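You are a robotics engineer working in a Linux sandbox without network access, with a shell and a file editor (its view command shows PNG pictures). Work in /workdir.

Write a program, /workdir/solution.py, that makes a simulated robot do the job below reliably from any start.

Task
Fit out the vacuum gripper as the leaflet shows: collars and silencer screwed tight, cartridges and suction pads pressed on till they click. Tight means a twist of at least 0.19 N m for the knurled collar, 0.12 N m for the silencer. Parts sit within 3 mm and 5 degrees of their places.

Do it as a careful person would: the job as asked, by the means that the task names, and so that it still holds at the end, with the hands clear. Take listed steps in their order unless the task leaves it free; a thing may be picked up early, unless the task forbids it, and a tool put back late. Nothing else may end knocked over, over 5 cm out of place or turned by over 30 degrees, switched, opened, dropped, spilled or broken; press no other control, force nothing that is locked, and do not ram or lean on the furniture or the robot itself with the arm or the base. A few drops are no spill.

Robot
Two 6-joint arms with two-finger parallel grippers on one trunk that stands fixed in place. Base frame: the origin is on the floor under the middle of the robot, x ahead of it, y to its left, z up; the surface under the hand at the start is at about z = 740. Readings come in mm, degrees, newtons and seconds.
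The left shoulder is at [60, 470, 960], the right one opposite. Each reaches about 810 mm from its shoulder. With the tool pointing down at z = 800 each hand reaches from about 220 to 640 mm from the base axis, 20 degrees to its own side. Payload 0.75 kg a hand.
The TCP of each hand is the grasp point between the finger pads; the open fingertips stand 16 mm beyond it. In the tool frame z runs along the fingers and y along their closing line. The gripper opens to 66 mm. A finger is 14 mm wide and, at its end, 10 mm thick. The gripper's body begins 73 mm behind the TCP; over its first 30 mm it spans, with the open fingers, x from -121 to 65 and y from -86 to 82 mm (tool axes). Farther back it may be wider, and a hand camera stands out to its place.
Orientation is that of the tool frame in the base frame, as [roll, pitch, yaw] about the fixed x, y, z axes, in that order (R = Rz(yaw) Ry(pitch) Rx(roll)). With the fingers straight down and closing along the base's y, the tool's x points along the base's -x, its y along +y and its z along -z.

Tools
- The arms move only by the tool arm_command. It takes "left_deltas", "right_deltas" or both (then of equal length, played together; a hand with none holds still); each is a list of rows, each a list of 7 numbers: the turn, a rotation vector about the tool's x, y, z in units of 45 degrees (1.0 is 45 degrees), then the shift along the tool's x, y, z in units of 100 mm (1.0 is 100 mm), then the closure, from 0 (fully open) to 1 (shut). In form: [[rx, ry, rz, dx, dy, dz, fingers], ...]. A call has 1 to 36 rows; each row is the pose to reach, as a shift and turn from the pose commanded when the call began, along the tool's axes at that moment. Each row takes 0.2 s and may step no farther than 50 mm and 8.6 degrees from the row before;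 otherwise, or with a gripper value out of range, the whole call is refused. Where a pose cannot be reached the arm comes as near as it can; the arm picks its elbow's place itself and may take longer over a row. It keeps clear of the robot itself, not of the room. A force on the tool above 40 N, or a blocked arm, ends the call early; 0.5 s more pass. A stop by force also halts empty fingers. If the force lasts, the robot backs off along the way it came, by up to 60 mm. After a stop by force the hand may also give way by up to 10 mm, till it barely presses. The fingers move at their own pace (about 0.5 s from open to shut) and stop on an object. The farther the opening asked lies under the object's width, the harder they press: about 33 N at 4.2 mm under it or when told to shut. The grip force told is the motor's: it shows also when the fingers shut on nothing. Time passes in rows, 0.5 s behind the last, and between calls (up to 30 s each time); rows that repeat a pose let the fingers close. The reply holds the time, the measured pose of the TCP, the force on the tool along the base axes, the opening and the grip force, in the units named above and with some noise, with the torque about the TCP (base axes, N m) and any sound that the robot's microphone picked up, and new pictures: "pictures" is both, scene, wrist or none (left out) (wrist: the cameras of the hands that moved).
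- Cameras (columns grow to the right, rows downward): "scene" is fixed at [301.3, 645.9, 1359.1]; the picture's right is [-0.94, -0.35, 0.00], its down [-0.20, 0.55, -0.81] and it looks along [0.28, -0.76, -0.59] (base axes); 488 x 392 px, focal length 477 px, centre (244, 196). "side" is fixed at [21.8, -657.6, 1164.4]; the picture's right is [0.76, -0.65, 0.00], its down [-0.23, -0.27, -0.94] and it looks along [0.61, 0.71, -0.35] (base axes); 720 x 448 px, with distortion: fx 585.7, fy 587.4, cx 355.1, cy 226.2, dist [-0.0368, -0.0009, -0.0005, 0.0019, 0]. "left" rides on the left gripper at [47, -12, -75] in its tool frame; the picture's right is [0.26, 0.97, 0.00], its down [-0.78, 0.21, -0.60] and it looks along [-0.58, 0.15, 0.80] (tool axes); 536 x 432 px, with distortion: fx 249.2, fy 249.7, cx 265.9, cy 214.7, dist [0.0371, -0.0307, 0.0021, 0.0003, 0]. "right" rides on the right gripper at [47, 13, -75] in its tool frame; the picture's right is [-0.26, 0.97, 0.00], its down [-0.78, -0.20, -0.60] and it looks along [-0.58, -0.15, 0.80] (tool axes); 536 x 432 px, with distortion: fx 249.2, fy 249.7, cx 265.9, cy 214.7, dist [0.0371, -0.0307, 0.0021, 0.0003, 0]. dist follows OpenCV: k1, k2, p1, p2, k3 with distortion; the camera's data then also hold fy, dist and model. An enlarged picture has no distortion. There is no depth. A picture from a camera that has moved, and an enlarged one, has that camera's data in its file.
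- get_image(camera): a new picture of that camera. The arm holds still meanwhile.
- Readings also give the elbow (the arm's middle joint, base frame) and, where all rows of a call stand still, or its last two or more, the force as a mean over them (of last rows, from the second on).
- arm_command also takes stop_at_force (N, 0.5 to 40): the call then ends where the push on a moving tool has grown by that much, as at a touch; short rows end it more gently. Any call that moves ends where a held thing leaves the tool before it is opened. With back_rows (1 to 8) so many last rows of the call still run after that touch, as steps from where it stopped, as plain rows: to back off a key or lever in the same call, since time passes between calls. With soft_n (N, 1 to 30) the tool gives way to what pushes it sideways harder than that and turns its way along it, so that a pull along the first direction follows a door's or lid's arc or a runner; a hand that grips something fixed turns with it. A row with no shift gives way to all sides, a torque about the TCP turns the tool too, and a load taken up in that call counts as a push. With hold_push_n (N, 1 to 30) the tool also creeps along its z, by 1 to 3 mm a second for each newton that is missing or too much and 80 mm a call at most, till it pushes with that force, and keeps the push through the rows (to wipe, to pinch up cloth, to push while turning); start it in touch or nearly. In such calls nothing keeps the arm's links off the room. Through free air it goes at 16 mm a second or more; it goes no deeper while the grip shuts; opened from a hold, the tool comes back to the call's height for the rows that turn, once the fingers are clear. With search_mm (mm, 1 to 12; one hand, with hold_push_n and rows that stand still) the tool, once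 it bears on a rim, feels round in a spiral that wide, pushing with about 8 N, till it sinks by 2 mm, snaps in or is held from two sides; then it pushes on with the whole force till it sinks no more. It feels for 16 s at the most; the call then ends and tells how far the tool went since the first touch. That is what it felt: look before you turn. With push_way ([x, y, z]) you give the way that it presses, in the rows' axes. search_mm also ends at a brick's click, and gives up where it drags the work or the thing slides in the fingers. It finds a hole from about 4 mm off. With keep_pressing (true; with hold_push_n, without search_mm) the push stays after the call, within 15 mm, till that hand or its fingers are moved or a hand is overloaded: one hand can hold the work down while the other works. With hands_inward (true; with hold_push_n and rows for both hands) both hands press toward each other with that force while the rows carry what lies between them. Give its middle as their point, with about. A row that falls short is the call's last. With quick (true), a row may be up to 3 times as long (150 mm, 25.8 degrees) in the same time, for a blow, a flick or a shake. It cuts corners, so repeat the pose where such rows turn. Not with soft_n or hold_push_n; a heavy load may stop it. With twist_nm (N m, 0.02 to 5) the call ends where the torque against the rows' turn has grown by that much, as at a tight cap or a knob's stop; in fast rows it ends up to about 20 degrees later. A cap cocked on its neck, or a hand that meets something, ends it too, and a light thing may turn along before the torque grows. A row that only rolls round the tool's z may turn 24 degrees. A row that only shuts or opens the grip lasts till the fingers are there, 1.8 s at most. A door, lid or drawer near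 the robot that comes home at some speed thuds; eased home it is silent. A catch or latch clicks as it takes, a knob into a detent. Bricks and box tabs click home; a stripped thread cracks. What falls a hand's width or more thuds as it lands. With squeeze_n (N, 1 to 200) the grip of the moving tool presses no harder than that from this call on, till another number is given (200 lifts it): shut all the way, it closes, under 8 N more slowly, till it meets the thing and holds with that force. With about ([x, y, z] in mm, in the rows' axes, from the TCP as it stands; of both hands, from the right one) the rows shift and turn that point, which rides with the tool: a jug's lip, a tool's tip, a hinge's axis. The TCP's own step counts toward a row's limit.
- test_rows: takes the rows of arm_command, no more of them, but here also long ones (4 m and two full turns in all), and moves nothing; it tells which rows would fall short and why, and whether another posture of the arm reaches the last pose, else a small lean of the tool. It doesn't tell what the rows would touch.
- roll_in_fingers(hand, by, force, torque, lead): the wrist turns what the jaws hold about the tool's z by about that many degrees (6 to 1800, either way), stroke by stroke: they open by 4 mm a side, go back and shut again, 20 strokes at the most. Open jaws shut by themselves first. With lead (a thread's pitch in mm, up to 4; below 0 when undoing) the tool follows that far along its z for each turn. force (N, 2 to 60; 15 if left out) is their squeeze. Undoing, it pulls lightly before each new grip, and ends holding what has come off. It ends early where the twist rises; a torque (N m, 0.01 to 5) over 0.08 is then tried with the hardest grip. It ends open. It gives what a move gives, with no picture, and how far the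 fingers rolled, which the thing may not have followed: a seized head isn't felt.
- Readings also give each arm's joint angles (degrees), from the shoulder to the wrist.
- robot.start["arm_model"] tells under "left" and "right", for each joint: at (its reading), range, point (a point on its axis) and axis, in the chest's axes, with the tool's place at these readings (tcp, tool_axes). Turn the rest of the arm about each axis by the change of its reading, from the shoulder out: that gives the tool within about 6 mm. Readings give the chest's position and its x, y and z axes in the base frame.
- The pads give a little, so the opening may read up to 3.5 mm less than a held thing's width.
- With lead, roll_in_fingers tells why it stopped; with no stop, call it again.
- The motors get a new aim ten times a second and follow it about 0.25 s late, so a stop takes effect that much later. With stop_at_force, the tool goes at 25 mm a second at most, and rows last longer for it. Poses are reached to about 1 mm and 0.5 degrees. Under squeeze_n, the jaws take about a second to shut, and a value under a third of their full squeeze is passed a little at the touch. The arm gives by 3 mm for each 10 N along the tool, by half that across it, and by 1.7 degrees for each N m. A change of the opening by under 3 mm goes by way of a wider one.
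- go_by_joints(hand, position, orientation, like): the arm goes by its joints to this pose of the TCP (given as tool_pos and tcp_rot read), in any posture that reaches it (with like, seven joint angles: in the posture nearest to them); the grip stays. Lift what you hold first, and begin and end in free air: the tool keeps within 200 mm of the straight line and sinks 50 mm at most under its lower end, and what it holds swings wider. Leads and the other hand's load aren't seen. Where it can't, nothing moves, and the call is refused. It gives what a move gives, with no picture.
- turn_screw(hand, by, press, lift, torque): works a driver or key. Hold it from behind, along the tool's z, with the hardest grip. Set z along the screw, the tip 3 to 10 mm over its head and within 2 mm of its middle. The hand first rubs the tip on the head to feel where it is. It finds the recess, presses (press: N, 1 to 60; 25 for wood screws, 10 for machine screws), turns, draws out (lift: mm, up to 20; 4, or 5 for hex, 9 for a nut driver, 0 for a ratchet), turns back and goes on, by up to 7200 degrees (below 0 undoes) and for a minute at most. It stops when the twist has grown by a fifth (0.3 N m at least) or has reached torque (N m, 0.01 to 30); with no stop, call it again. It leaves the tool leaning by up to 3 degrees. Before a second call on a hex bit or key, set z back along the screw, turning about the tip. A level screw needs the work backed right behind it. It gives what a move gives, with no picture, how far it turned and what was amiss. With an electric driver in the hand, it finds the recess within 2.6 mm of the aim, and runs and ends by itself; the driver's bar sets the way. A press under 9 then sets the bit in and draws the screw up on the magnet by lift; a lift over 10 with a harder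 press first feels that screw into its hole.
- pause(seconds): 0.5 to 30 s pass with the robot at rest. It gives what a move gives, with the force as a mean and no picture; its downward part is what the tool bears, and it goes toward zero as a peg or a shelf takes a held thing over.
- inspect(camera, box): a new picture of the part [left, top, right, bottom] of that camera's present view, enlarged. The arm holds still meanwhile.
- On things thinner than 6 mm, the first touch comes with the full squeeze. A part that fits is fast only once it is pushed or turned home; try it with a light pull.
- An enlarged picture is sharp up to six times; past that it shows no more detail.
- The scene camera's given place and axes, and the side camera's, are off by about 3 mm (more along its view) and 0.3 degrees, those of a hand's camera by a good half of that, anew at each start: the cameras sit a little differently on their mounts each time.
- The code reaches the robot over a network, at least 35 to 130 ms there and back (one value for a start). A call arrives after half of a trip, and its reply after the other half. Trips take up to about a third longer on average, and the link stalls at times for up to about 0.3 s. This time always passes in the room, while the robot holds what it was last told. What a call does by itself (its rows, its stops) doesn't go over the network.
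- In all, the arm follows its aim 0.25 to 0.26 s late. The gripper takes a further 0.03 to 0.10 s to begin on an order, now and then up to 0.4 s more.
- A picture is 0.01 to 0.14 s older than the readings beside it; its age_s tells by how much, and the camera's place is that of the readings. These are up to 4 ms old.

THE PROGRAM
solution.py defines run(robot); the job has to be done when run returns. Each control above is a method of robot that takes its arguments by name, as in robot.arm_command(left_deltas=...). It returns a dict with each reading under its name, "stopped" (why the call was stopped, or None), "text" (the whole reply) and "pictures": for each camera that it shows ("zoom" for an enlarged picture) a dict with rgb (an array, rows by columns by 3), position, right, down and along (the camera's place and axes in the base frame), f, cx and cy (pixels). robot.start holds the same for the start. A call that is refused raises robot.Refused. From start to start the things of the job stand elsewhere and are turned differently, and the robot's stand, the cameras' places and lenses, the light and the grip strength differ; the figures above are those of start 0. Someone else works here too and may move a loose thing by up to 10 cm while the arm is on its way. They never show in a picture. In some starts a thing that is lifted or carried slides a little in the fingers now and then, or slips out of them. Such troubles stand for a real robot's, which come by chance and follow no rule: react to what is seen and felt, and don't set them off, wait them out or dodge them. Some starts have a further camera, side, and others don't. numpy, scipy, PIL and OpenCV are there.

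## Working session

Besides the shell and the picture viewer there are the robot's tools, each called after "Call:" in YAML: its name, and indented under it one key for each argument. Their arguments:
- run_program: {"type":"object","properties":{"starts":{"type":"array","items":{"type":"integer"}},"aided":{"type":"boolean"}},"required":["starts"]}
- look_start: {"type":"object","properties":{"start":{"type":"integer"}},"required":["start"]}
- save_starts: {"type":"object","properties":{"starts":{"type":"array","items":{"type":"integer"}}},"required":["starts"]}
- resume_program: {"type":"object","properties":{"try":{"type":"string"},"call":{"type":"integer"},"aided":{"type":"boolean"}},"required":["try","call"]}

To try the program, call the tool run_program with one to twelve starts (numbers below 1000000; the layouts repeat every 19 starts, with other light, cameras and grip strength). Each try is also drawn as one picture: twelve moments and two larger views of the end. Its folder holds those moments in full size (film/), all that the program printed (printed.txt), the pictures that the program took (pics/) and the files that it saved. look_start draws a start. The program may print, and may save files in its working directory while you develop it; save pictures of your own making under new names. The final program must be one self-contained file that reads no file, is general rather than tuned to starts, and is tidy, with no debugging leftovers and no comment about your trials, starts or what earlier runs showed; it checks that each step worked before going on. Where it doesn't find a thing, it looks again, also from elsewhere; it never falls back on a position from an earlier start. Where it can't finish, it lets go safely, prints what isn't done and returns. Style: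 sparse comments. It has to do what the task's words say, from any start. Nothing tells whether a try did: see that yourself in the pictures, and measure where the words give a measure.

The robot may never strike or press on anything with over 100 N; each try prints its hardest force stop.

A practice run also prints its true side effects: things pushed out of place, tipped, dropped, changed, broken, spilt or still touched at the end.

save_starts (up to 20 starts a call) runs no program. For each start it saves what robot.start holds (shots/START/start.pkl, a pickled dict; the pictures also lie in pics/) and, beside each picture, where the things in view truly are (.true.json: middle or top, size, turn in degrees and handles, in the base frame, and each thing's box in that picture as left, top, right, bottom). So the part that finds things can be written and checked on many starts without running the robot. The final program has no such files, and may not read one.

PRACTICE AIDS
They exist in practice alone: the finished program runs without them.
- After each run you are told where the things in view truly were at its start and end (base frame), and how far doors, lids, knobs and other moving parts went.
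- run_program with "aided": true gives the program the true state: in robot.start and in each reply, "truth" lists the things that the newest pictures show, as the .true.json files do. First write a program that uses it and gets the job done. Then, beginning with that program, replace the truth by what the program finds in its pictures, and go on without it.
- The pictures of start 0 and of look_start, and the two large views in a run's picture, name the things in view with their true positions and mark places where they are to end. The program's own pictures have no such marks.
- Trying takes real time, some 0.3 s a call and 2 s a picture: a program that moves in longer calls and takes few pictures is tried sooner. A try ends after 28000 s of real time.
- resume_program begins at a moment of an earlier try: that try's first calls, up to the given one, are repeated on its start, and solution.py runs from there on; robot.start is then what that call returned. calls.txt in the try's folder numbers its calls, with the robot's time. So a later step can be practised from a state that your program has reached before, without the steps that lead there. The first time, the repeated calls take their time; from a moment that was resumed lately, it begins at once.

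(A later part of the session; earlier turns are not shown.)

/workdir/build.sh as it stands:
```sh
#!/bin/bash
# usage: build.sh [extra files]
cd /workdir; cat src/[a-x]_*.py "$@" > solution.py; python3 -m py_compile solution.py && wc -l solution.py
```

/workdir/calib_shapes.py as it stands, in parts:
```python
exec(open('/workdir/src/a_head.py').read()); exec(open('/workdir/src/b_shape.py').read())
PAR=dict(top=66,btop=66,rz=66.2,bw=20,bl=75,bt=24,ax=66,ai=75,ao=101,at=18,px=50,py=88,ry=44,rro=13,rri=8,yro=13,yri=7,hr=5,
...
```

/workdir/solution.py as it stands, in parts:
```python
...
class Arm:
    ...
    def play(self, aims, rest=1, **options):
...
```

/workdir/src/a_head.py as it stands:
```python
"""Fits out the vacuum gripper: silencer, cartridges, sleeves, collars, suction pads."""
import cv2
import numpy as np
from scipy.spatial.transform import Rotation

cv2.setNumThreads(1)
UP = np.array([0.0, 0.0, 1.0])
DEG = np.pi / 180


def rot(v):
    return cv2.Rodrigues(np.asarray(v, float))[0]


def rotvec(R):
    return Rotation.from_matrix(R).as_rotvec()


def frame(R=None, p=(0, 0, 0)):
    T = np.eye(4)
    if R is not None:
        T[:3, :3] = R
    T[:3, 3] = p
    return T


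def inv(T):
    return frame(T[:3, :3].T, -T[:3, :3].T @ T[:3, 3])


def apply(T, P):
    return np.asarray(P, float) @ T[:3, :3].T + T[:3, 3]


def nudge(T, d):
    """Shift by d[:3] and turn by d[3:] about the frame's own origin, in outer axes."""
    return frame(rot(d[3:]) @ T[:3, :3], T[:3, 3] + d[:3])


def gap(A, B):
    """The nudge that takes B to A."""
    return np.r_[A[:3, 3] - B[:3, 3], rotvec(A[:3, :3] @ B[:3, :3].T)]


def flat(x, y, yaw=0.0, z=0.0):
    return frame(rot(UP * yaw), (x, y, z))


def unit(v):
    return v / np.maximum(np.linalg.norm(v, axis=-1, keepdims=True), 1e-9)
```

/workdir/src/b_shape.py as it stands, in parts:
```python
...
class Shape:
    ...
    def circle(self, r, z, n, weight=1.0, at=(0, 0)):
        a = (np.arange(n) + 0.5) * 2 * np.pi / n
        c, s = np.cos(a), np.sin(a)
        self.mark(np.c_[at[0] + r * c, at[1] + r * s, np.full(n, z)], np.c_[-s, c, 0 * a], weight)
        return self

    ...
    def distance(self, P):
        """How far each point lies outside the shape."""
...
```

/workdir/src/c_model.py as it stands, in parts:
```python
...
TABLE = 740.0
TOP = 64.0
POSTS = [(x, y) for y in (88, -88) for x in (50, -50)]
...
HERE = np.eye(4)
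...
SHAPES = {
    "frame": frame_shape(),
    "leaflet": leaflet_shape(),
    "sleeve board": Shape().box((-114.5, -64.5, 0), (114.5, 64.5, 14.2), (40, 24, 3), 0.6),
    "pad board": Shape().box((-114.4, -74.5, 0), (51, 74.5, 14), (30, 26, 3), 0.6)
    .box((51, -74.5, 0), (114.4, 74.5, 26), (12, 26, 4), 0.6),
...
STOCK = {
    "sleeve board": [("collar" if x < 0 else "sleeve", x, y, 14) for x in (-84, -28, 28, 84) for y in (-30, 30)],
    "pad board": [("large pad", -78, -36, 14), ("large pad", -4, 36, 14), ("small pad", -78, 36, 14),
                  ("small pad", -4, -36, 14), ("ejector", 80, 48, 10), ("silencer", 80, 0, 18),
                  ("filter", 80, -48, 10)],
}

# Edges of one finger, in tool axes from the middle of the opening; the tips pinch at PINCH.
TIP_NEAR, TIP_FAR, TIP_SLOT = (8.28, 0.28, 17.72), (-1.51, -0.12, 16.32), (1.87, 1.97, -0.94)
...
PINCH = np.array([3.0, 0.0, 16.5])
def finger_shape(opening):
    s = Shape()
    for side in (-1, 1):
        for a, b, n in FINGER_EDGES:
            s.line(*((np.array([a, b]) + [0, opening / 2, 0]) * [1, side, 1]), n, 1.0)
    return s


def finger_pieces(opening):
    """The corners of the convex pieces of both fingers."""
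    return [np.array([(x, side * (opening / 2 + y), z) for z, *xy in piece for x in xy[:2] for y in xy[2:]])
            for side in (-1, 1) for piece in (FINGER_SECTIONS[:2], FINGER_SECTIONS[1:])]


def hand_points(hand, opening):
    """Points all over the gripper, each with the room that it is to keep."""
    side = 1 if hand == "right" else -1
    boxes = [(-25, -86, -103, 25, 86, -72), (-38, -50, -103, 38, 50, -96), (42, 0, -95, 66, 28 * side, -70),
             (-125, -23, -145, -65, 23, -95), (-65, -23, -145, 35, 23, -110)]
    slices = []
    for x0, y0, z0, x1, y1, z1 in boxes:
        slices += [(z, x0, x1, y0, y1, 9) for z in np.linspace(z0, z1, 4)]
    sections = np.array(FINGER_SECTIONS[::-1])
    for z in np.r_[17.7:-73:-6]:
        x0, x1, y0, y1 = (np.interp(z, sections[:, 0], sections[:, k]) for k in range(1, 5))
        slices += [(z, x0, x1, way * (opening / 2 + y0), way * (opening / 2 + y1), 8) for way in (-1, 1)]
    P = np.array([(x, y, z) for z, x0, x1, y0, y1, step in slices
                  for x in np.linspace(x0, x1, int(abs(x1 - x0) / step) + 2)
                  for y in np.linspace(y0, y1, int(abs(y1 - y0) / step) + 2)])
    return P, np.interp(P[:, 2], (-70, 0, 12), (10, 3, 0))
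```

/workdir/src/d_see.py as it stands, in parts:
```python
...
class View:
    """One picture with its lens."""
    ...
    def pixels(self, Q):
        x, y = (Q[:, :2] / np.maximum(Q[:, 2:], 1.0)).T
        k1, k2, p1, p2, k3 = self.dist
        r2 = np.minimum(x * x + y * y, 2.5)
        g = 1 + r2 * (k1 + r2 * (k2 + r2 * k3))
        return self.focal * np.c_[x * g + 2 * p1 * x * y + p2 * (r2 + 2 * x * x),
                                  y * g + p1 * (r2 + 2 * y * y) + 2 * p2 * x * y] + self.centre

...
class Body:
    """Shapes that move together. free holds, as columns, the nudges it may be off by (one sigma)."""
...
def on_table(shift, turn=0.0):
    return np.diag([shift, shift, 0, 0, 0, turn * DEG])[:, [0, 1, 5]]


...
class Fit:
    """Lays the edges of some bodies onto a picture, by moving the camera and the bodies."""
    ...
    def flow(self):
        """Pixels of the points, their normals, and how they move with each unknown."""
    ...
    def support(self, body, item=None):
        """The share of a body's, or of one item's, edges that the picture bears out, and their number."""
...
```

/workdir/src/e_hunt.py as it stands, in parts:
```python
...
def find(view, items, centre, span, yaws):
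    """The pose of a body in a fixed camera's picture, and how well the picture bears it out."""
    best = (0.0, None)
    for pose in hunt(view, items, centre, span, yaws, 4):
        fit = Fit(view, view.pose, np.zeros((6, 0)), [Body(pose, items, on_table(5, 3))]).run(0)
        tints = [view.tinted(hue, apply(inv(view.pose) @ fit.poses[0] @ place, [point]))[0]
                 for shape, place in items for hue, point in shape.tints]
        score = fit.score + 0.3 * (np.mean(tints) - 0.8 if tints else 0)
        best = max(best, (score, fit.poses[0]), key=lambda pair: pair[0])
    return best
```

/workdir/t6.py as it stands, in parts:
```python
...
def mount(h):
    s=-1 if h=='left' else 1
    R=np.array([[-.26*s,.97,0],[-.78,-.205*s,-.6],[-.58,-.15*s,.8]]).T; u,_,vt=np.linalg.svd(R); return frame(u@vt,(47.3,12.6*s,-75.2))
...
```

View /workdir/v/a.png

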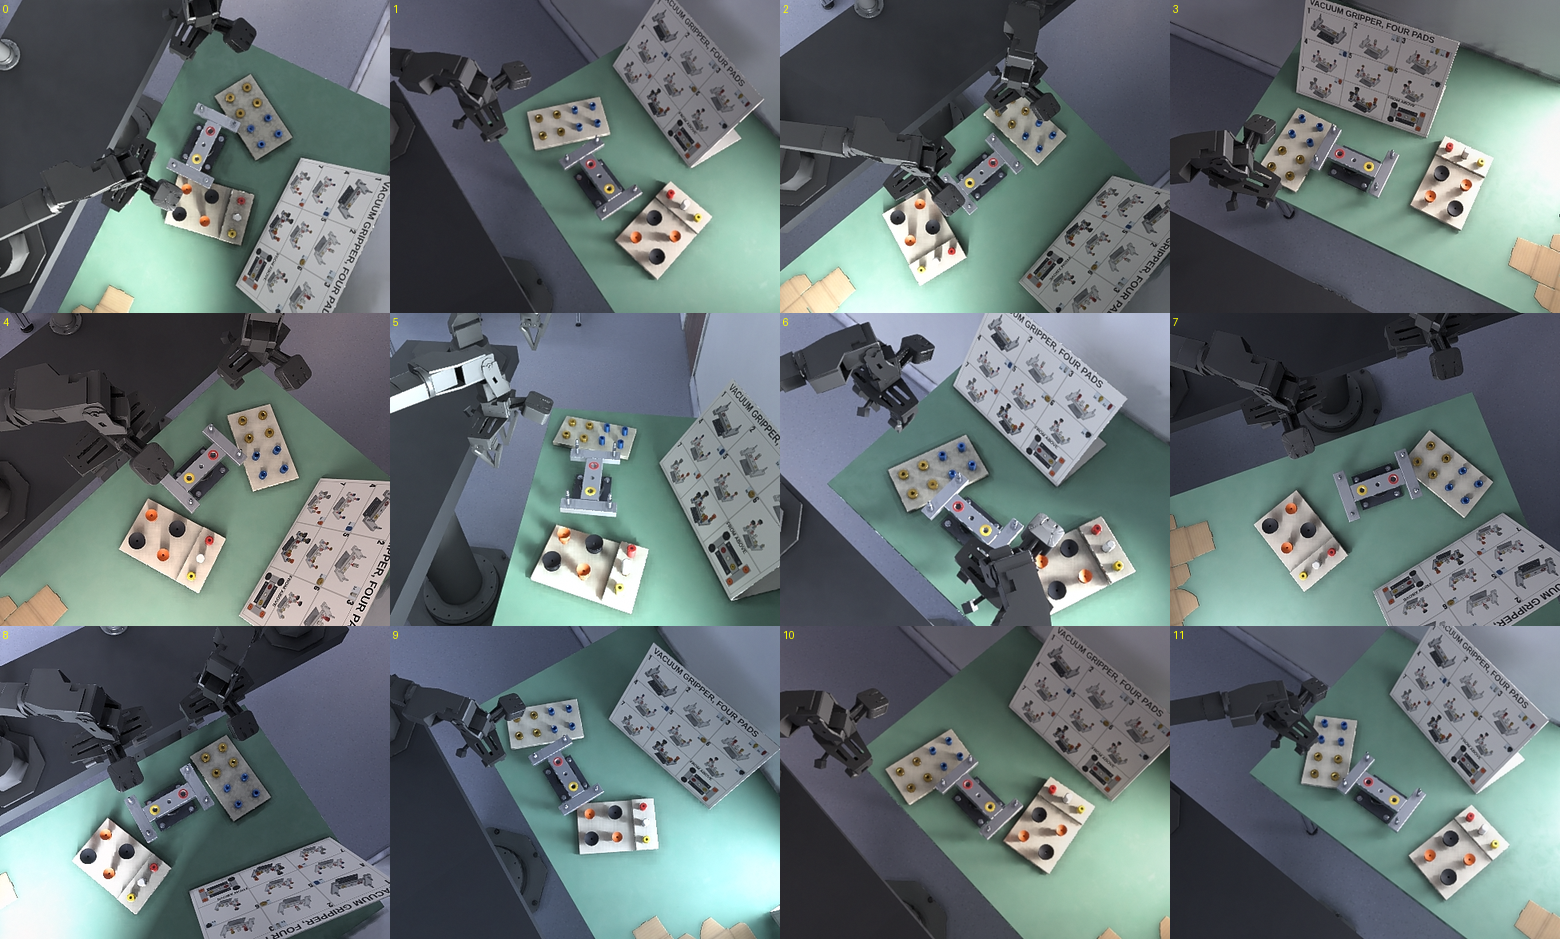

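```bash
cd /workdir && cat > src/f_arm.py <<'E'
# ---------------------------------------------------------------- arms

PLAY = np.array([0.17, 0.9, 0.35, 0.1, 0.18, 0.15]) * DEG
SAG = np.array([0, -1.25, -0.35, 0, -0.25, 0]) * DEG
LOCAL = np.array([1.2, 1.2, 1.2, 0.4 * DEG, 0.4 * DEG, 0.4 * DEG])
SPAN = 66.0
REACH = 599.0
WRIST = np.array([0.0, 0.0, -200.0])


class Trouble(Exception):
    """A step that did not work."""


def cross_matrix(v):
    return np.array([[0, -v[2], v[1]], [v[2], 0, -v[0]], [-v[1], v[0], 0]])


def lean(heading, tilt):
    """Fingers down, their tips tilted away along heading, the camera on the near side."""
    return rot(UP * heading) @ rot([0, np.pi - tilt, 0])


def raised(T, height):
    return frame(T[:3, :3], T[:3, 3] + UP * height)


def between(A, B, mm, degrees):
    d = gap(B, A)
    n = int(max(np.linalg.norm(d[:3]) / mm, np.linalg.norm(d[3:]) / (degrees * DEG))) + 1
    return [nudge(A, d * (k + 1) / n) for k in range(n)]


class Chain:
    """The arm as its motors reckon it."""

    def __init__(self, model, chest):
        self.joints = [k for k, (lo, hi) in enumerate(model["range"]) if hi > lo]
        self.at, self.range = (np.radians(model[k])[self.joints] for k in ("at", "range"))
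        self.points = apply(chest, model["point"])[self.joints]
        self.axes = unit(np.array(model["axis"])[self.joints] @ chest[:3, :3].T)
        self.tool = chest @ frame(Rotation.from_matrix(np.transpose(model["tool_axes"])).as_matrix(), model["tcp"])

    def forward(self, q):
        """The tool's pose and its Jacobian."""
        R, t, axes, points = np.eye(3), np.zeros(3), np.zeros((6, 3)), np.zeros((6, 3))
        for k in range(6):
            axes[k], points[k] = R @ self.axes[k], R @ self.points[k] + t
            R = R @ rot(self.axes[k] * (q[k] - self.at[k]))
            t = points[k] - R @ self.points[k]
        T = frame(R, t) @ self.tool
        return T, np.vstack([np.cross(axes, T[:3, 3] - points).T, axes.T])


class Arm:
    """Moves one hand to true poses: takes up the play in its joints and learns how its readings err."""

    def __init__(self, robot, side):
        start = robot.start
        self.robot, self.side = robot, side
        self.chain = Chain(start["arm_model"][side], frame(np.transpose(start["chest axes"]), start["chest position"]))
        self.slack, self.closure, self.q = np.zeros(6), 0.0, None
        self.error = np.zeros(15)
        self.doubt = np.diag(np.r_[np.array([1.5, 1.5, 1.5, 2.5, 2.5, 2.5]) * DEG, 7, 7, 4, LOCAL] ** 2)
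        self.read(start)
        told = frame(Rotation.from_euler("xyz", start[side + "_tcp_rot"], degrees=True).as_matrix(),
                     start[side + "_tool_pos"])
        self.mount = inv(told) @ View(start["pictures"][side]).pose
        self.roll_way = np.sign(self.chain.axes[5] @ self.chain.tool[:3, 2])
        self.held = self.hold = None
        self.clicked = False

    def read(self, reply):
        q = np.radians(reply[self.side + "_joint angles"])[self.chain.joints]
        if self.q is not None:
            self.forget(abs(q - self.q))
        self.q, self.opening = q, reply[self.side + "_opening"]
        self.push = reply[self.side + "_wrist_force"][2]
        self.twist = -self.chain.forward(q)[0][:3, 2] @ reply[self.side + "_ft_torque"]

    def forget(self, travel):
        kept = np.exp(-np.linalg.norm(travel * [3, 3, 3, 2, 2, 1]) - 0.02 * (travel.max() > 0.2 * DEG))
        fade = np.r_[np.ones(9), np.full(6, kept)]
        self.error *= fade
        self.doubt = self.doubt * np.outer(fade, fade) + np.diag(
            np.r_[travel * 0.01 * DEG * [1, 1, 1, 2, 2, 0.2], 0, 0, 0, (1 - kept ** 2) * LOCAL ** 2])

    def true(self, q):
        T, J = self.chain.forward(q + self.error[:6])
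        return nudge(T, self.error[9:] + np.r_[self.error[6:9], 0, 0, 0]), J

    @property
    def pose(self):
        return self.true(self.q)[0]

    @property
    def shoulder(self):
        return self.chain.points[1] + self.error[6:9]

    @property
    def rolled(self):
        return self.roll_way * self.q[5] / DEG

    def eye_doubt(self):
        """The camera's pose, how it hangs on the errors, and its covariance."""
        T, J = self.true(self.q)
        eye, shift = T @ self.mount, np.eye(6)
        shift[:3, 3:] = -cross_matrix(eye[:3, 3] - T[:3, 3])
        H = shift @ np.c_[J, np.eye(6)[:, :3], np.eye(6)]
        return eye, H, H @ self.doubt @ H.T

    def learn(self, seen, spread):
        """Takes in where a picture has put the camera."""
        for _ in range(3):
            eye, H, S = self.eye_doubt()
            K = self.doubt @ H.T @ np.linalg.inv(S)
            self.error += K @ gap(seen, eye)
        self.doubt -= K @ (S - np.linalg.inv(np.linalg.inv(spread) + np.linalg.inv(S))) @ K.T

    def stretch(self, T):
        return np.linalg.norm(apply(T, WRIST) - self.shoulder)

    def drawn_in(self, T):
        """T, moved level towards the shoulder as far as the reach asks for."""
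        d = apply(T, WRIST) - self.shoulder
        over = max(np.hypot(*d[:2]) - np.sqrt(REACH ** 2 - d[2] ** 2), 0)
        return frame(T[:3, :3], T[:3, 3] - over * unit(d * [1, 1, 0]))

    def solve(self, T, q=None):
        """Joint angles for T, near q or else in the arm's usual posture."""
        if q is None:
            out = apply(T, WRIST) - self.shoulder
            turn = np.arctan2(out[1], out[0])
            q = np.array([turn * np.sign(self.chain.axes[0][2]), 0.4, 1.3, 0, 1.3, 0])
            q[5] = self.roll_way * rotvec(self.chain.forward(q)[0][:3, :3].T @ T[:3, :3])[2]
        for _ in range(25):
            at, J = self.true(q)
            miss = gap(T, at)
            if np.linalg.norm(miss * [1, 1, 1, 200, 200, 200]) < 0.02:
                return q
            step = np.linalg.lstsq(J, miss, rcond=None)[0]
            q = np.clip(q + step * min(1, 0.25 / abs(step).max()), *self.chain.range.T)
        raise Trouble("the %s hand cannot reach there" % self.side)

    def rows(self, steps, **options):
        """Plays rows of turn (radians) and shift (mm) in the tool's axes."""
        rows = [[*map(float, np.r_[step[:3] / (45 * DEG), step[3:] / 100]), self.closure] for step in np.array(steps)]
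        reply = self.robot.arm_command(**{self.side + "_deltas": rows}, **options)
        self.read(reply)
        self.clicked |= any(sound in str(reply.get("heard")) for sound in ("snap", "click"))
        if reply["stopped"] and "torque grew" not in reply["stopped"]:
            self.slack = -PLAY * (SAG < 0)
            raise Trouble(reply["stopped"])
        return reply

    def drive(self, path):
        """Goes through joint angles, each joint led by its play."""
        reached, poses = self.q, [self.chain.forward(self.q + SAG + self.slack)[0]]
        for q in path:
            moves = abs(q - reached) > 0.025 * DEG
            self.slack = np.where(moves, PLAY * np.sign(q - reached), self.slack)
            reached = np.where(moves, q, reached)
            poses += between(poses[-1], self.chain.forward(reached + SAG + self.slack)[0], 48, 8.4)
        for k in range(0, len(poses) - 1, 36):
            steps = [inv(poses[k]) @ T for T in poses[k + 1:k + 37]]
            self.rows([np.r_[rotvec(T[:3, :3]), T[:3, 3]] for T in steps])

    def joints_along(self, poses, q):
        path = [q]
        for T in poses:
            path.append(self.solve(T, path[-1]))
        return path

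    def line(self, T, mm=10.0):
        self.drive(self.joints_along(between(self.pose, self.drawn_in(T), mm, 5), self.q)[1:])

    def shift(self, step, rows=2):
        step = np.r_[0, 0, 0, self.pose[:3, :3].T @ step]
        self.rows([step * (k + 1) / rows for k in range(rows)])

    def roll(self, to, pace, **options):
        """Rolls the wrist alone to that angle. True if the twist ended it."""
        by = to - self.rolled
        n = int(min(abs(by) / pace + 1, 36))
        return bool(self.rows([np.eye(6)[2] * by * DEG * (k + 1) / n for k in range(n)], **options)["stopped"])

    def fingers(self, opening, **options):
        self.closure = float(np.clip(1 - opening / SPAN, 0, 1))
        self.rows(np.zeros((1, 6)), **options)

    def picture(self):
        return View(self.rows(np.zeros((1, 6)), pictures="wrist")["pictures"][self.side])


E
cat > src/g_bench.py <<'E'
# ---------------------------------------------------------------- the bench

class Thing:
    """Something on the bench. Its place is given on its base, or in the room if it has none."""

    def __init__(self, kind, place, base=None, free=None):
        self.kind, self.place, self.base, self.free = kind, place, base, free

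    @property
    def pose(self):
        return self.base.pose @ self.place if self.base else self.place

    @property
    def shape(self):
        return SHAPES[self.kind]


class Bench:
    """What stands where, kept up to date from the pictures."""

    def __init__(self, robot):
        self.robot = robot
        self.frame, self.leaflet = Thing("frame", None), Thing("leaflet", None)
        self.boards = [Thing(kind, None) for kind in STOCK]
        self.things = [self.frame, self.leaflet] + self.boards
        for board in self.boards:
            self.things += [Thing(kind, flat(x, y, 0, z), board) for kind, x, y, z in STOCK[board.kind]]

    def group(self, root):
        return [root] + [t for t in self.things if t.base is root]

    def items(self, root):
        return [(t.shape, HERE if t is root else t.place) for t in self.group(root)]

    def survey(self):
        view = self.scene = View(self.robot.get_image(camera="scene")["pictures"]["scene"])
        for root in [self.frame] + self.boards:
            score, root.place = find(view, self.items(root), (480, 0), (240, 480), np.arange(0, 360, 6) * DEG)
            root.free = None if root is self.frame else on_table(4, 1.5)
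        score, self.leaflet.place = find(view, self.items(self.leaflet), (700, 0), (150, 300), np.arange(-40, 41, 2) * DEG)

    def calibrate(self, arm):
        """Finds how the camera sits on the hand, from the fingers in its picture."""
        view = arm.picture()
        free = np.diag([2.2] * 3 + [0.2 * DEG] * 3)
        fit = Fit(view, arm.mount, free, [Body(HERE, [(finger_shape(arm.opening), HERE)])]).run(4)
        if fit.score > 0.55:
            arm.mount = fit.eye
        return fit

    def look(self, arm, view=None):
        """Corrects the hand's pose, and those of the loose things. Tells how well each thing shows."""
        view = view or arm.picture()
        eye, _, S = arm.eye_doubt()
        roots = [t for t in self.things if t.base is None and t is not self.leaflet]
        free = np.linalg.cholesky(S)
        fingers = [apply(inv(arm.mount), V) for V in finger_pieces(arm.opening)]
        screens = [(self.leaflet.shape, self.leaflet.pose)] + ([(arm.held.shape, arm.pose @ arm.hold)] if arm.held else [])
        fit = Fit(view, eye, free, [Body(t.place, self.items(t), t.free) for t in roots], screens, fingers).run()
        self.fit = fit
        if fit.score < 0.42:
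            return {}
        arm.learn(fit.eye, 4 * free @ fit.spread[:6, :6] @ free.T)
        shown = {}
        for k, root in enumerate(roots):
            share, count = fit.support(k)
            if root.free is not None and share > 0.4 and count > 20:
                root.place = fit.poses[k]
                if root in self.boards:
                    root.free = on_table(1.0, 0.4)
            for j, thing in enumerate(self.group(root)):
                share, count = fit.support(k, j)
                if count > 15:
                    shown[thing] = share
        return shown

    def look_at_grip(self, arm, view):
        """Corrects how the held part sits between the fingers. True if it is seen there."""
        pivot = frame(None, PINCH)
        fingers = [apply(inv(arm.mount), V) for V in finger_pieces(arm.opening)]
        fits = []
        for loose in (1, 3):
            free = np.diag([1.2 * loose, 0.3, 1.2 * loose, 1.0 * DEG, 3 * loose * DEG])
            body = Body(pivot, [(arm.held.shape, inv(pivot) @ arm.hold)], np.vstack([free, np.zeros(5)]))
            fits.append(Fit(view, arm.mount, np.zeros((6, 0)), [body], fingers=fingers, margin=0.008).run())
        fit = self.fit.also = fits[fits[1].score > fits[0].score + 0.1]
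        if fit.score > 0.35:
            arm.hold = fit.poses[0] @ inv(pivot) @ arm.hold
        return fit.score > 0.35

    def bare_table(self, points, margin):
        """Which of the points had only the table's own colour round them in the scene picture."""
        view = self.scene
        hue, depth, _ = cv2.split(cv2.cvtColor(cv2.blur(view.rgb, (3, 3)).astype(np.float32) / 255, cv2.COLOR_RGB2HSV))
        a = np.arange(16) * np.pi / 8
        ring = np.vstack([np.c_[np.cos(a), np.sin(a), 0 * a] * margin * u for u in (0.3, 0.65, 1)])
        at = view.pixels(apply(inv(view.pose), (np.array(points)[:, None] + ring).reshape(-1, 3))).astype(np.float32)
        hue, depth = (cv2.remap(m, at.reshape(len(points), -1, 2), None, cv2.INTER_NEAREST) for m in (hue, depth))
        return ((abs(hue - np.median(hue)) < 30) & (depth > 0.4 * np.median(depth))).mean(1)


E
cat > src/h_plan.py <<'E'
# ---------------------------------------------------------------- planning

TRAVEL = TABLE + 195
GAPE = 14.0
ROLL_POINT = PINCH * [0, 0, 1]


def pinch_pose(point, R, pinch=PINCH):
    return frame(R, point - R @ pinch)


def bearing(arm, point):
    return np.arctan2(*(point - arm.shoulder)[1::-1])


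def shaft(arm, T):
    """The way from T up to the height of travel."""
    rise = max(TRAVEL - apply(T, PINCH)[2], 0.0)
    return [arm.drawn_in(raised(T, h)) for h in np.linspace(0, rise, int(np.ceil(rise / 24)) + 1)]


def room(bench, arm, poses, opening, without=()):
    """The least room that the hand has to spare in these poses."""
    P, keep = hand_points(arm.side, opening)
    least = 30.0
    for T in poses:
        W = apply(T, P)
        least = min(least, (W[:, 2] - TABLE - keep).min())
        for thing in bench.things:
            near = np.linalg.norm(W - thing.pose[:3, 3], axis=1) < (80 if thing.kind in PARTS else 400)
            if thing not in without and near.any():
                least = min(least, (thing.shape.distance(apply(inv(thing.pose), W[near])) - keep[near]).min())
        if least < 0:
            break
    return least


def stance(bench, arm, part, foot, tilt, rise):
    """The best pose, and its cost, in which the hand can pinch the part at foot and lift it straight by rise."""
    spec = PARTS[part.kind]
    point, best = foot + UP * spec.pinch, (np.inf, None)
    for turn in (0, 12, -12, 25, -25, 40, -40, 60, -60, 85, -85):
        T = pinch_pose(point, lean(bearing(arm, point) + turn * DEG, tilt * DEG))
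        stretch = max(arm.stretch(T), arm.stretch(raised(T, rise)))
        cost = 0.05 * abs(turn) + 0.4 * max(stretch - 578, 0)
        if stretch < REACH - 3 and cost < best[0]:
            spare = room(bench, arm, shaft(arm, T)[:3], spec.width + GAPE, [part])
            if spare > 0:
                best = min(best, (cost + 2 * max(3 - spare, 0), T), key=first)
    return best


def carry_plan(bench, arm, part, start, end, rise, bound=np.inf):
    """The cheapest way for one hand to take the part from start to end: cost, and the two poses."""
    best = (bound, None, None)
    for tilt in range(0, 41, 3):
        if tilt < best[0]:
            cost, B = stance(bench, arm, part, end, tilt, rise)
            if tilt + cost < best[0]:
                more, A = stance(bench, arm, part, start, tilt, 25)
                best = min(best, (tilt + cost + more, A, B), key=first)
    return best


def screw_plan(bench, arm, part, point):
    """The pose in which the hand is to turn the part, its cost, and how far it may roll each way."""
    for tilt in range(0, 33):
        T = pinch_pose(point, lean(bearing(arm, point), tilt * DEG), ROLL_POINT)
        if arm.stretch(raised(T, 12)) < REACH - 1:
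            for half in (140, 90, 50):
                poses = [T @ flat(0, 0, a * DEG) for a in np.linspace(-half, half, 11)]
                if room(bench, arm, poses, PARTS[part.kind].width + GAPE, [part]) > -1:
                    return tilt + 500 / half, T, half
    return np.inf, None, 0


def clear_spots(bench, part, margin):
    """Places on the bare table, round the fixture, with that much room."""
    grid = np.array([(x, y, 0) for x in range(-110, 160, 15) for y in range(-150, 151, 15)], float)
    P = apply(bench.frame.pose, grid)
    clear = bench.bare_table(P, margin) > 0.9
    for thing in bench.things:
        if thing is not part:
            for h in (5, 45):
                clear &= thing.shape.distance(apply(inv(thing.pose), P + UP * h)) > margin
    return P[clear]


E
cat > src/i_hand.py <<'E'
# ---------------------------------------------------------------- handling

class Hand(Arm):
    """An arm that picks up, fits and screws, looking as it goes."""

    def __init__(self, robot, side, bench):
        super().__init__(robot, side)
        self.bench = bench
        self.rest = frame(lean(0, 0), (300, np.sign(self.shoulder[1]) * 470, 1050))

    def at(self, point):
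        return apply(self.pose, point)

    @property
    def foot(self):
        return self.hold[:3, 3]

    def travel(self, T, above=0.0):
        """Goes up, over and down to that height above T."""
        up = self.joints_along(shaft(self, self.pose)[1:], self.q)
        down = self.joints_along(shaft(self, raised(T, above))[1:], self.solve(self.drawn_in(raised(T, above))))[::-1]
        far = np.linalg.norm(gap(self.true(up[-1])[0], self.true(down[0])[0])[:3])
        n = int(max(far / 38, abs(up[-1] - down[0]).max() / (7 * DEG))) + 2
        self.drive(up[1:] + list(np.linspace(up[-1], down[0], n)[1:]) + down[1:])

    def park(self):
        if np.linalg.norm(gap(self.pose, self.rest)[:3]) > 50:
            self.travel(self.rest)

    def lower(self, point, goal, within=0.8, tries=12):
        """Comes down till the point (tool axes) is at goal, steering it in on the way."""
        for _ in range(tries):
            miss = goal - self.at(point)
            if miss[2] > -1.5 and np.linalg.norm(miss[:2]) < within:
                break
            if self.push > 13:
                raise Trouble("the %s hand met something" % self.side)
            self.shift(np.r_[0.9 * miss[:2], np.clip(0.7 * miss[2], -12, 0) if miss[2] < 2 else 0.5 * miss[2]])

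    def sink(self, goal, force, pace=3.0):
        """Lowers the held part towards goal till it pushes that hard. Tells the height that is left."""
        for _ in range(14):
            miss = goal - self.at(self.foot)
            if self.push > force or miss[2] > 4:
                break
            self.shift(np.r_[0.5 * miss[:2] * (self.push < 5), -pace])
        return (self.at(self.foot) - goal)[2]

    def ease(self):
        """Takes the push off what the hand bears on."""
        for _ in range(3):
            if self.push > 5:
                self.shift(UP * self.push)

    def regard(self):
        view = self.picture()
        self.bench.look(self, view)
        if not self.bench.look_at_grip(self, view) and self.opening < PARTS[self.held.kind].width - 8:
            raise Trouble("the %s has left the fingers" % self.held.kind)

    def see(self, part):
        if self.bench.look(self).get(part, 0) < 0.25:
            raise Trouble("the %s is not where it was" % part.kind)

    def pick(self, part, T):
        """Pinches the standing part with the tool turned as in T, and lifts it."""
        spec = PARTS[part.kind]
        over = spec.height - spec.pinch
        self.line(pinch_pose(apply(part.pose, UP * spec.pinch) + UP * (over + 14), T[:3, :3]))
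        self.see(part)
        point = apply(part.pose, UP * spec.pinch)
        self.lower(PINCH, point + UP * (over + 3), 1.8)
        self.lower(PINCH, point)
        self.fingers(0, squeeze_n=200)
        if not spec.width - 5 < self.opening < spec.width + 2:
            raise Trouble("the fingers did not close on the %s" % part.kind)
        self.held, self.hold = part, inv(self.pose) @ part.pose
        self.hold[1, 3] -= apply(self.hold, UP * spec.pinch)[1]
        self.bench.things.remove(part)
        self.line(raised(self.pose, 22), 6)

    def upright(self, foot):
        """The pose in which the held part stands upright at foot."""
        R = rot(np.cross((self.pose @ self.hold)[:3, 2], UP)) @ self.pose[:3, :3]
        return pinch_pose(foot, R, self.foot)

    def bring(self, foot, T):
        """Carries the part, upright, to just above foot."""
        self.travel(pinch_pose(foot, T[:3, :3], self.foot), 38)
        self.regard()
        self.line(self.upright(foot + UP * 14), 8)
        self.regard()

    def let_go(self, place, base=None, free=None):
        part = self.held
        self.ease()
        self.held = None
        part.place, part.base, part.free = place, base, free
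        self.bench.things.append(part)
        self.fingers(PARTS[part.kind].width + GAPE)

    def set_down(self, foot, T):
        self.bring(foot, T)
        self.lower(self.foot, foot + UP * 3, 3)
        self.sink(foot, 5.5, 2.0)
        self.let_go(frame(None, self.at(self.foot) * [1, 1, 0] + UP * TABLE), free=on_table(2)[:, :2])

    def insert(self, seat, T):
        """Puts the held part into its hole or onto its post, and presses it home if it is one that clicks."""
        spec = PARTS[self.held.kind]
        mouth, goal = seat.point(spec.mouth), seat.point(spec.rest)
        self.bring(mouth, T)
        for aside in ((0, 0), (0, 0), (1.5, 0), (-1.5, 0), (0, 1.5), (0, -1.5)):
            aside = np.r_[aside, 0]
            self.lower(self.foot, mouth + aside + UP * 3)
            self.clicked = False
            self.sink(mouth + aside - UP * 2, 7)
            if self.at(self.foot)[2] < mouth[2] - min(3.5, 0.5 * (spec.mouth - spec.rest)):
                break
            self.ease()
            self.line(self.upright(mouth + UP * 14), 6)
            self.regard()
        else:
            raise Trouble("the %s does not go in" % self.held.kind)
        left = self.at(self.foot)[2] - goal[2]
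        if left > 14:
            self.shift(-UP * (left - 5), int(left / 7))
        if spec.clicks:
            self.sink(goal, 15)
            if not self.clicked:
                self.sink(goal, 24)
        else:
            self.sink(goal, 6, 2.5)
        self.let_go(flat(*seat.at, 0, TOP + spec.rest), self.bench.frame)

    def screw(self, seat, part):
        """Runs the part down its thread, stroke by stroke, and tightens it. True once it is tight."""
        spec = PARTS[part.kind]
        _, T, half = screw_plan(self.bench, self, part, apply(part.pose, UP * spec.turn_at))
        self.closure = 1 - (spec.width + GAPE) / SPAN
        self.approach(T, spec.height - spec.turn_at + 14)
        self.see(part)
        firm = 0
        for _ in range(int(spec.turns * 360 / half) + 8):
            self.roll(-min(half, 45) if firm else -half, 23)
            self.lower(ROLL_POINT, apply(part.pose, UP * spec.turn_at), 1.4, 6)
            start = self.rolled
            self.fingers(0, squeeze_n=spec.firm if firm else spec.light)
            if not spec.width - 5 < self.opening < spec.width + 4:
                raise Trouble("the fingers did not close on the %s" % part.kind)
            if firm:
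                stopped = self.roll(45, 3, twist_nm=spec.twist)
            else:
                stopped = self.roll(half, 15, twist_nm=0.4 * spec.twist)
            firm = firm + 1 if stopped else 0
            part.place[2, 3] = max(part.place[2, 3] - (self.rolled - start) / 380 * spec.pitch, TOP + spec.home)
            self.fingers(spec.width + GAPE - 2)
            if firm > 2:
                break
        self.roll(0, 23)
        return firm > 2

    def approach(self, T, above):
        """Comes to that height above T, by the short way if it is close by."""
        if np.linalg.norm((self.at(PINCH) - apply(T, PINCH))[:2]) < 15:
            self.line(raised(self.pose, max(apply(T, PINCH)[2] + above + 12 - self.at(PINCH)[2], 0)))
            self.line(raised(T, above + 12))
        else:
            self.travel(T, above + 25)
            self.bench.look(self)
        self.line(raised(T, above))


E
cat > src/j_job.py <<'E'
# ---------------------------------------------------------------- the job

RELAY_COST = 36.0


class Seat:
    """A place on the fixture, and the part that is in it."""

    def __init__(self, bench, kind, at):
        self.bench, self.kind, self.at = bench, kind, at
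        self.part, self.done = None, False

    def point(self, height):
        return apply(self.bench.frame.pose, (*self.at, TOP + height))


class Job:
    def __init__(self, robot):
        self.bench = Bench(robot)
        self.hands = [Hand(robot, side, self.bench) for side in ("left", "right")]
        self.seats = [Seat(self.bench, kind, at) for kind, at in LEAFLET]

    def alone(self, hand):
        """Gets the other hand out of the way."""
        self.hands[hand is self.hands[0]].park()
        return hand

    def prepare(self):
        for hand in self.hands:
            hand.line(hand.rest, 35)
        self.bench.survey()
        for hand in self.hands:
            self.bench.calibrate(hand)
        for hand in self.hands[::-1]:
            self.alone(hand)
            for back, turn, tilt in ((40, 25, 20), (15, -15, 12)):
                middle = apply(self.bench.frame.pose, (0, 0, 190))
                R = lean(bearing(hand, middle) + turn * DEG, tilt * DEG)
                hand.travel(pinch_pose(middle + back * unit((hand.shoulder - middle) * [1, 1, 0]), R))
                self.bench.look(hand)

    def route(self, seat):
        """The next carry towards filling the seat: hand, part, and the spot where it is handed on, if it is."""
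        bench, spec = self.bench, PARTS[seat.kind]
        end, rise = seat.point(spec.rest), spec.mouth - spec.rest + 14
        parts = [t for t in bench.things if t.kind == seat.kind and t.base is not bench.frame]
        parts = [t for t in parts if t.base is None] or parts
        best = (np.inf, None, None, None)
        for hand in self.hands:
            for part in parts:
                cost, A, _ = carry_plan(bench, hand, part, part.pose[:3, 3], end, rise, best[0])
                if A is not None:
                    best = (cost, hand, part, None)
        if best[0] > RELAY_COST:
            taker = min(self.hands, key=lambda hand: np.linalg.norm(hand.shoulder - end))
            giver, part = min(((h, t) for h in self.hands for t in parts),
                              key=lambda pair: np.linalg.norm(pair[0].shoulder - pair[1].pose[:3, 3]))
            spots = sorted(clear_spots(bench, part, spec.width / 2 + 16),
                           key=lambda p: max(np.linalg.norm(h.shoulder - p) for h in (giver, taker)))
            for spot in spots[:12]:
                cost, A, _ = carry_plan(bench, taker, part, spot, end, rise, best[0] - RELAY_COST + 15)
                if A is not None:
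                    more, A, _ = carry_plan(bench, giver, part, part.pose[:3, 3], spot, 14)
                    best = min(best, (RELAY_COST + 0.5 * (cost + more), giver, part, spot), key=first)
        if best[1] is None:
            raise Trouble("no way to bring a %s" % seat.kind)
        return best[1:]

    def carry(self, seat):
        hand, part, spot = self.route(seat)
        spec = PARTS[seat.kind]
        end, rise = (seat.point(spec.rest), spec.mouth - spec.rest + 14) if spot is None else (spot, 14)
        self.alone(hand).closure = 1 - (spec.width + GAPE) / SPAN
        _, A, B = carry_plan(self.bench, hand, part, part.pose[:3, 3], end, rise)
        hand.travel(A, spec.height - spec.pinch + 45)
        hand.see(part)
        _, A, B = carry_plan(self.bench, hand, part, part.pose[:3, 3], end, rise)
        if A is None:
            raise Trouble("the %s is out of reach" % seat.kind)
        hand.pick(part, A)
        if spot is None:
            hand.insert(seat, B)
            seat.part, seat.done = part, hand.clicked if spec.clicks else not spec.pitch
        else:
            hand.set_down(spot, B)

    def tighten(self, seat):
        point = apply(seat.part.pose, UP * PARTS[seat.kind].turn_at)
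        hand = min(self.hands, key=lambda hand: screw_plan(self.bench, hand, seat.part, point)[0])
        seat.done = self.alone(hand).screw(seat, seat.part)

    def fill(self, seat):
        while not seat.part:
            self.carry(seat)
        if PARTS[seat.kind].pitch:
            self.tighten(seat)


E
python3 - <<'E'
p='/workdir/src/c_model.py'; s=open(p).read()
s=s.replace('''# Edges of one finger''','''LEAFLET = [("silencer", (0, 0)), ("ejector", (0, 44)), ("filter", (0, -44))] + [
    (kind, at) for kind, posts in (("sleeve", POSTS), ("collar", POSTS), ("large pad", POSTS[:2]),
                                   ("small pad", POSTS[2:])) for at in posts]


@dataclass
class Part:
    """Sizes of a part, and the heights of its foot over the fixture as it goes on."""
    width: float
    height: float
    pinch: float
    mouth: float
    rest: float
    home: float
    clicks: bool = False
    pitch: float = 0.0
    turn_at: float = 0.0
    light: float = 0.0
    firm: float = 0.0
    twist: float = 0.0

    @property
    def turns(self):
        return (self.rest - self.home) / self.pitch


PARTS = {
    "silencer": Part(20, 52, 24, 0, -3, -8, pitch=1.0, turn_at=42, light=18, firm=200, twist=0.17),
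    "ejector": Part(20.6, 42, 24, 0, -16, -16, clicks=True),
    "filter": Part(20.6, 36, 22, 0, -16, -16, clicks=True),
    "sleeve": Part(19, 22, 8, 48, 0, 0),
    "collar": Part(25, 12, 5, 48, 31, 22, pitch=1.5, turn_at=3, light=9, firm=24, twist=0.28),
    "large pad": Part(42, 36, 15, 48, 36, 36, clicks=True),
    "small pad": Part(30, 36, 15, 48, 36, 36, clicks=True),
}

# Edges of one finger''')
s=s.replace("def hand_points(hand, opening):","@lru_cache(maxsize=None)\ndef hand_points(hand, opening):")
open(p,'w').write(s)
p='/workdir/src/a_head.py'; s=open(p).read()
s=s.replace("import cv2\n","from dataclasses import dataclass\nfrom functools import lru_cache\n\nimport cv2\n")
s+='''def first(row):
    return row[0]


'''
open(p,'w').write(s)
p='/workdir/src/e_hunt.py'; s=open(p).read()
s=s.replace("key=lambda pair: pair[0]","key=first"); open(p,'w').write(s)
E
cat > dev.py <<'E'
import pickle, time, sys, traceback, os
np.set_printoptions(precision=1, suppress=True, linewidth=220)
LOG, EXTRA = [], []
class Spy:
    def __init__(self, robot, n=0):
        self.r, self.n, self.start, self.Refused, self.truth, self.t = robot, n, robot.start, robot.Refused, None, 0
    def __getattr__(self, name):
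        if name.startswith('__'): raise AttributeError(name)
        f = getattr(self.r, name)
        def call(**k):
            r = f(**k); self.n += 1; self.t = r.get('t', self.t)
            if r.get("truth"): self.truth = r["truth"]
            LOG.append((self.n, name, k, {a: b for a, b in r.items() if a not in ("pictures", "text")}))
            if r.get('heard') or (r.get('stopped') and 'torque grew' not in r['stopped']): P('!!', r.get('heard'), r.get('stopped'))
            return r
        return call
SPY=[None]
def P(*a): print('#%d t%.0f'%(SPY[0].n,SPY[0].t),*a,flush=True)
def draw(fit, name):
    im = cv2.resize((255 * (fit.view.rgb / 255.) ** .75).astype(np.uint8), None, fx=1.5, fy=1.5, interpolation=cv2.INTER_CUBIC)
    for f in (fit, getattr(fit, "also", None)):
        if f is not None and len(f.hits):
            for u, h in zip(f.flow()[0], f.hits):
                cv2.circle(im, tuple(np.round(((u + .5) * 1.5 - .5) * 16).astype(int)), 12, (0, 255, 0) if h > .4 else (255, 0, 255), -1, cv2.LINE_AA, 4)
    cv2.imwrite(name + ".jpg", im[..., ::-1], [cv2.IMWRITE_JPEG_QUALITY, 80])
def truths():
    t=SPY[0].truth or []; return [x for x in (t['things'] if isinstance(t,dict) else t) if 'centre' in x]
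def nearest_truth(p):
    th=[t for t in truths() if 'board' not in t['name']]
    if not th: return ''
    t=min(th,key=lambda t:np.linalg.norm(t['centre']-p)); return 'true %s %s d%s yaw %s tilt %s'%(t['name'][:8],t['centre'],t['centre']-p,t['yaw'],t['tilt'])
def wrap(cls,name,before=None,after=None):
    f=getattr(cls,name)
    def g(self,*a,**k):
        b=before(self,*a,**k) if before else None
        r=f(self,*a,**k)
        if after: after(self,r,b,*a,**k)
        return r
    setattr(cls,name,g)
def tilt_of(T): return np.arccos(-T[2,2])/DEG
def _look(s,r,b,arm,*a,**k):
    d=gap(arm.true(b[1])[0],b[0]); tip=arm.at(PINCH); near=sorted(r,key=lambda t:np.linalg.norm(t.pose[:3,3]-tip))[:1]
    P(' look %.2f n%d'%(s.fit.score,len(s.fit.hits)),d[:3],d[3:]/DEG,' '.join('%s %.2f'%(t.kind,r[t]) for t in near+[t for t in r if t.base is None and t not in near]))
    if not arm.held: draw(s.fit,'f%04d'%SPY[0].n)
wrap(Bench,'look',lambda s,arm,*a,**k:(arm.pose,arm.q.copy()),_look)
def _grip(s,r,b,arm,*a):
    e=gap(arm.hold@frame(None,UP*PARTS[arm.held.kind].pinch),b@frame(None,UP*PARTS[arm.held.kind].pinch))
    P('  grip %.2f n%d'%(s.fit.also.score,len(s.fit.also.hits)),e[:3],e[3:5]/DEG,'o',arm.opening,nearest_truth(arm.at(apply(arm.hold,UP*PARTS[arm.held.kind].height/2)))); draw(s.fit,'f%04d'%SPY[0].n)
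wrap(Bench,'look_at_grip',lambda s,arm,*a:arm.hold.copy(),_grip)
wrap(Bench,'calibrate',None,lambda s,r,b,arm:P('mount %.2f'%r.score,arm.mount[:3,3]))
wrap(Hand,'pick',lambda s,part,T:P('PICK',s.side,part.kind,part.pose[:3,3],'tilt %.0f'%tilt_of(T)),lambda s,r,b,part,T:P('  held o',s.opening,apply(s.hold,UP*PARTS[part.kind].pinch)-PINCH))
wrap(Hand,'lower',lambda s,*a,**k:SPY[0].n,lambda s,r,b,p,g,*a,**k:SPY[0].n>b and P('  lower %d calls'%(SPY[0].n-b),g-s.at(p),'F',s.push))
wrap(Hand,'sink',lambda s,*a,**k:SPY[0].n,lambda s,r,b,g,*a,**k:P('  sink %d calls'%(SPY[0].n-b),s.at(s.foot)-g,'F',s.push))
wrap(Hand,'insert',lambda s,seat,T:P('INSERT',seat.kind,seat.at,'tilt %.0f'%tilt_of(T)))
wrap(Hand,'set_down',lambda s,foot,T:P('SET',foot,'tilt %.0f'%tilt_of(T)))
wrap(Hand,'screw',lambda s,*a:P('SCREW',s.side),lambda s,r,b,*a:P('screwed',r,'tilt %.0f'%tilt_of(s.pose)))
wrap(Arm,'roll',lambda s,*a,**k:(s.rolled,s.opening),lambda s,r,b,to,pace,**k:k and P('  roll %.0f..%.0f'%(b[0],s.rolled),k,'STOP' if r else '','tw %.2f'%s.twist,'o',b[1],s.opening,'F',s.push))
wrap(Job,'route',lambda s,*a:time.process_time(),lambda s,r,b,*a:P('route %.1fs'%(time.process_time()-b),r[0].side,r[2]))
def run(robot):
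    out=sys.stdout; sys.stdout=open('out.txt','w'); SPY[0]=Spy(robot)
    try: main(SPY[0])
    except Exception: traceback.print_exc(file=sys.stdout); print(traceback.format_exc()[-200:],file=out)
    finally:
        pickle.dump((robot.start.get('arm_model'),LOG,[],EXTRA),open('log.pkl','wb')); sys.stdout.flush(); sys.stdout=out
E
cat > e6.py <<'E'
def main(robot):
    job=Job(robot); job.prepare()
    for seat in job.seats:
        P('=====',seat.kind,seat.at)
        if seat.kind=='collar' and not any(s.part for s in job.seats if s.kind=='sleeve' and s.at==seat.at): continue
        for k in range(2):
            try: job.fill(seat); break
            except Trouble as e:
                P('TROUBLE',e,[f.name for f in traceback.extract_tb(sys.exc_info()[2])][2:])
                for h in job.hands:
                    if h.opening<10 or h.held or h.closure==1:
                        h.held=None; h.fingers(50)
                    h.park()
                robot.get_image(camera='scene'); P([(t['name'][:8],t['centre'],t['tilt']) for t in truths() if t['tilt']>3 or seat.kind[-5:] in t['name']])
        P('done',seat.done)
    for h in job.hands: h.park()
    robot.get_image(camera='scene')
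E
./build.sh dev.py e6.py
```

```text
1308 solution.py
```

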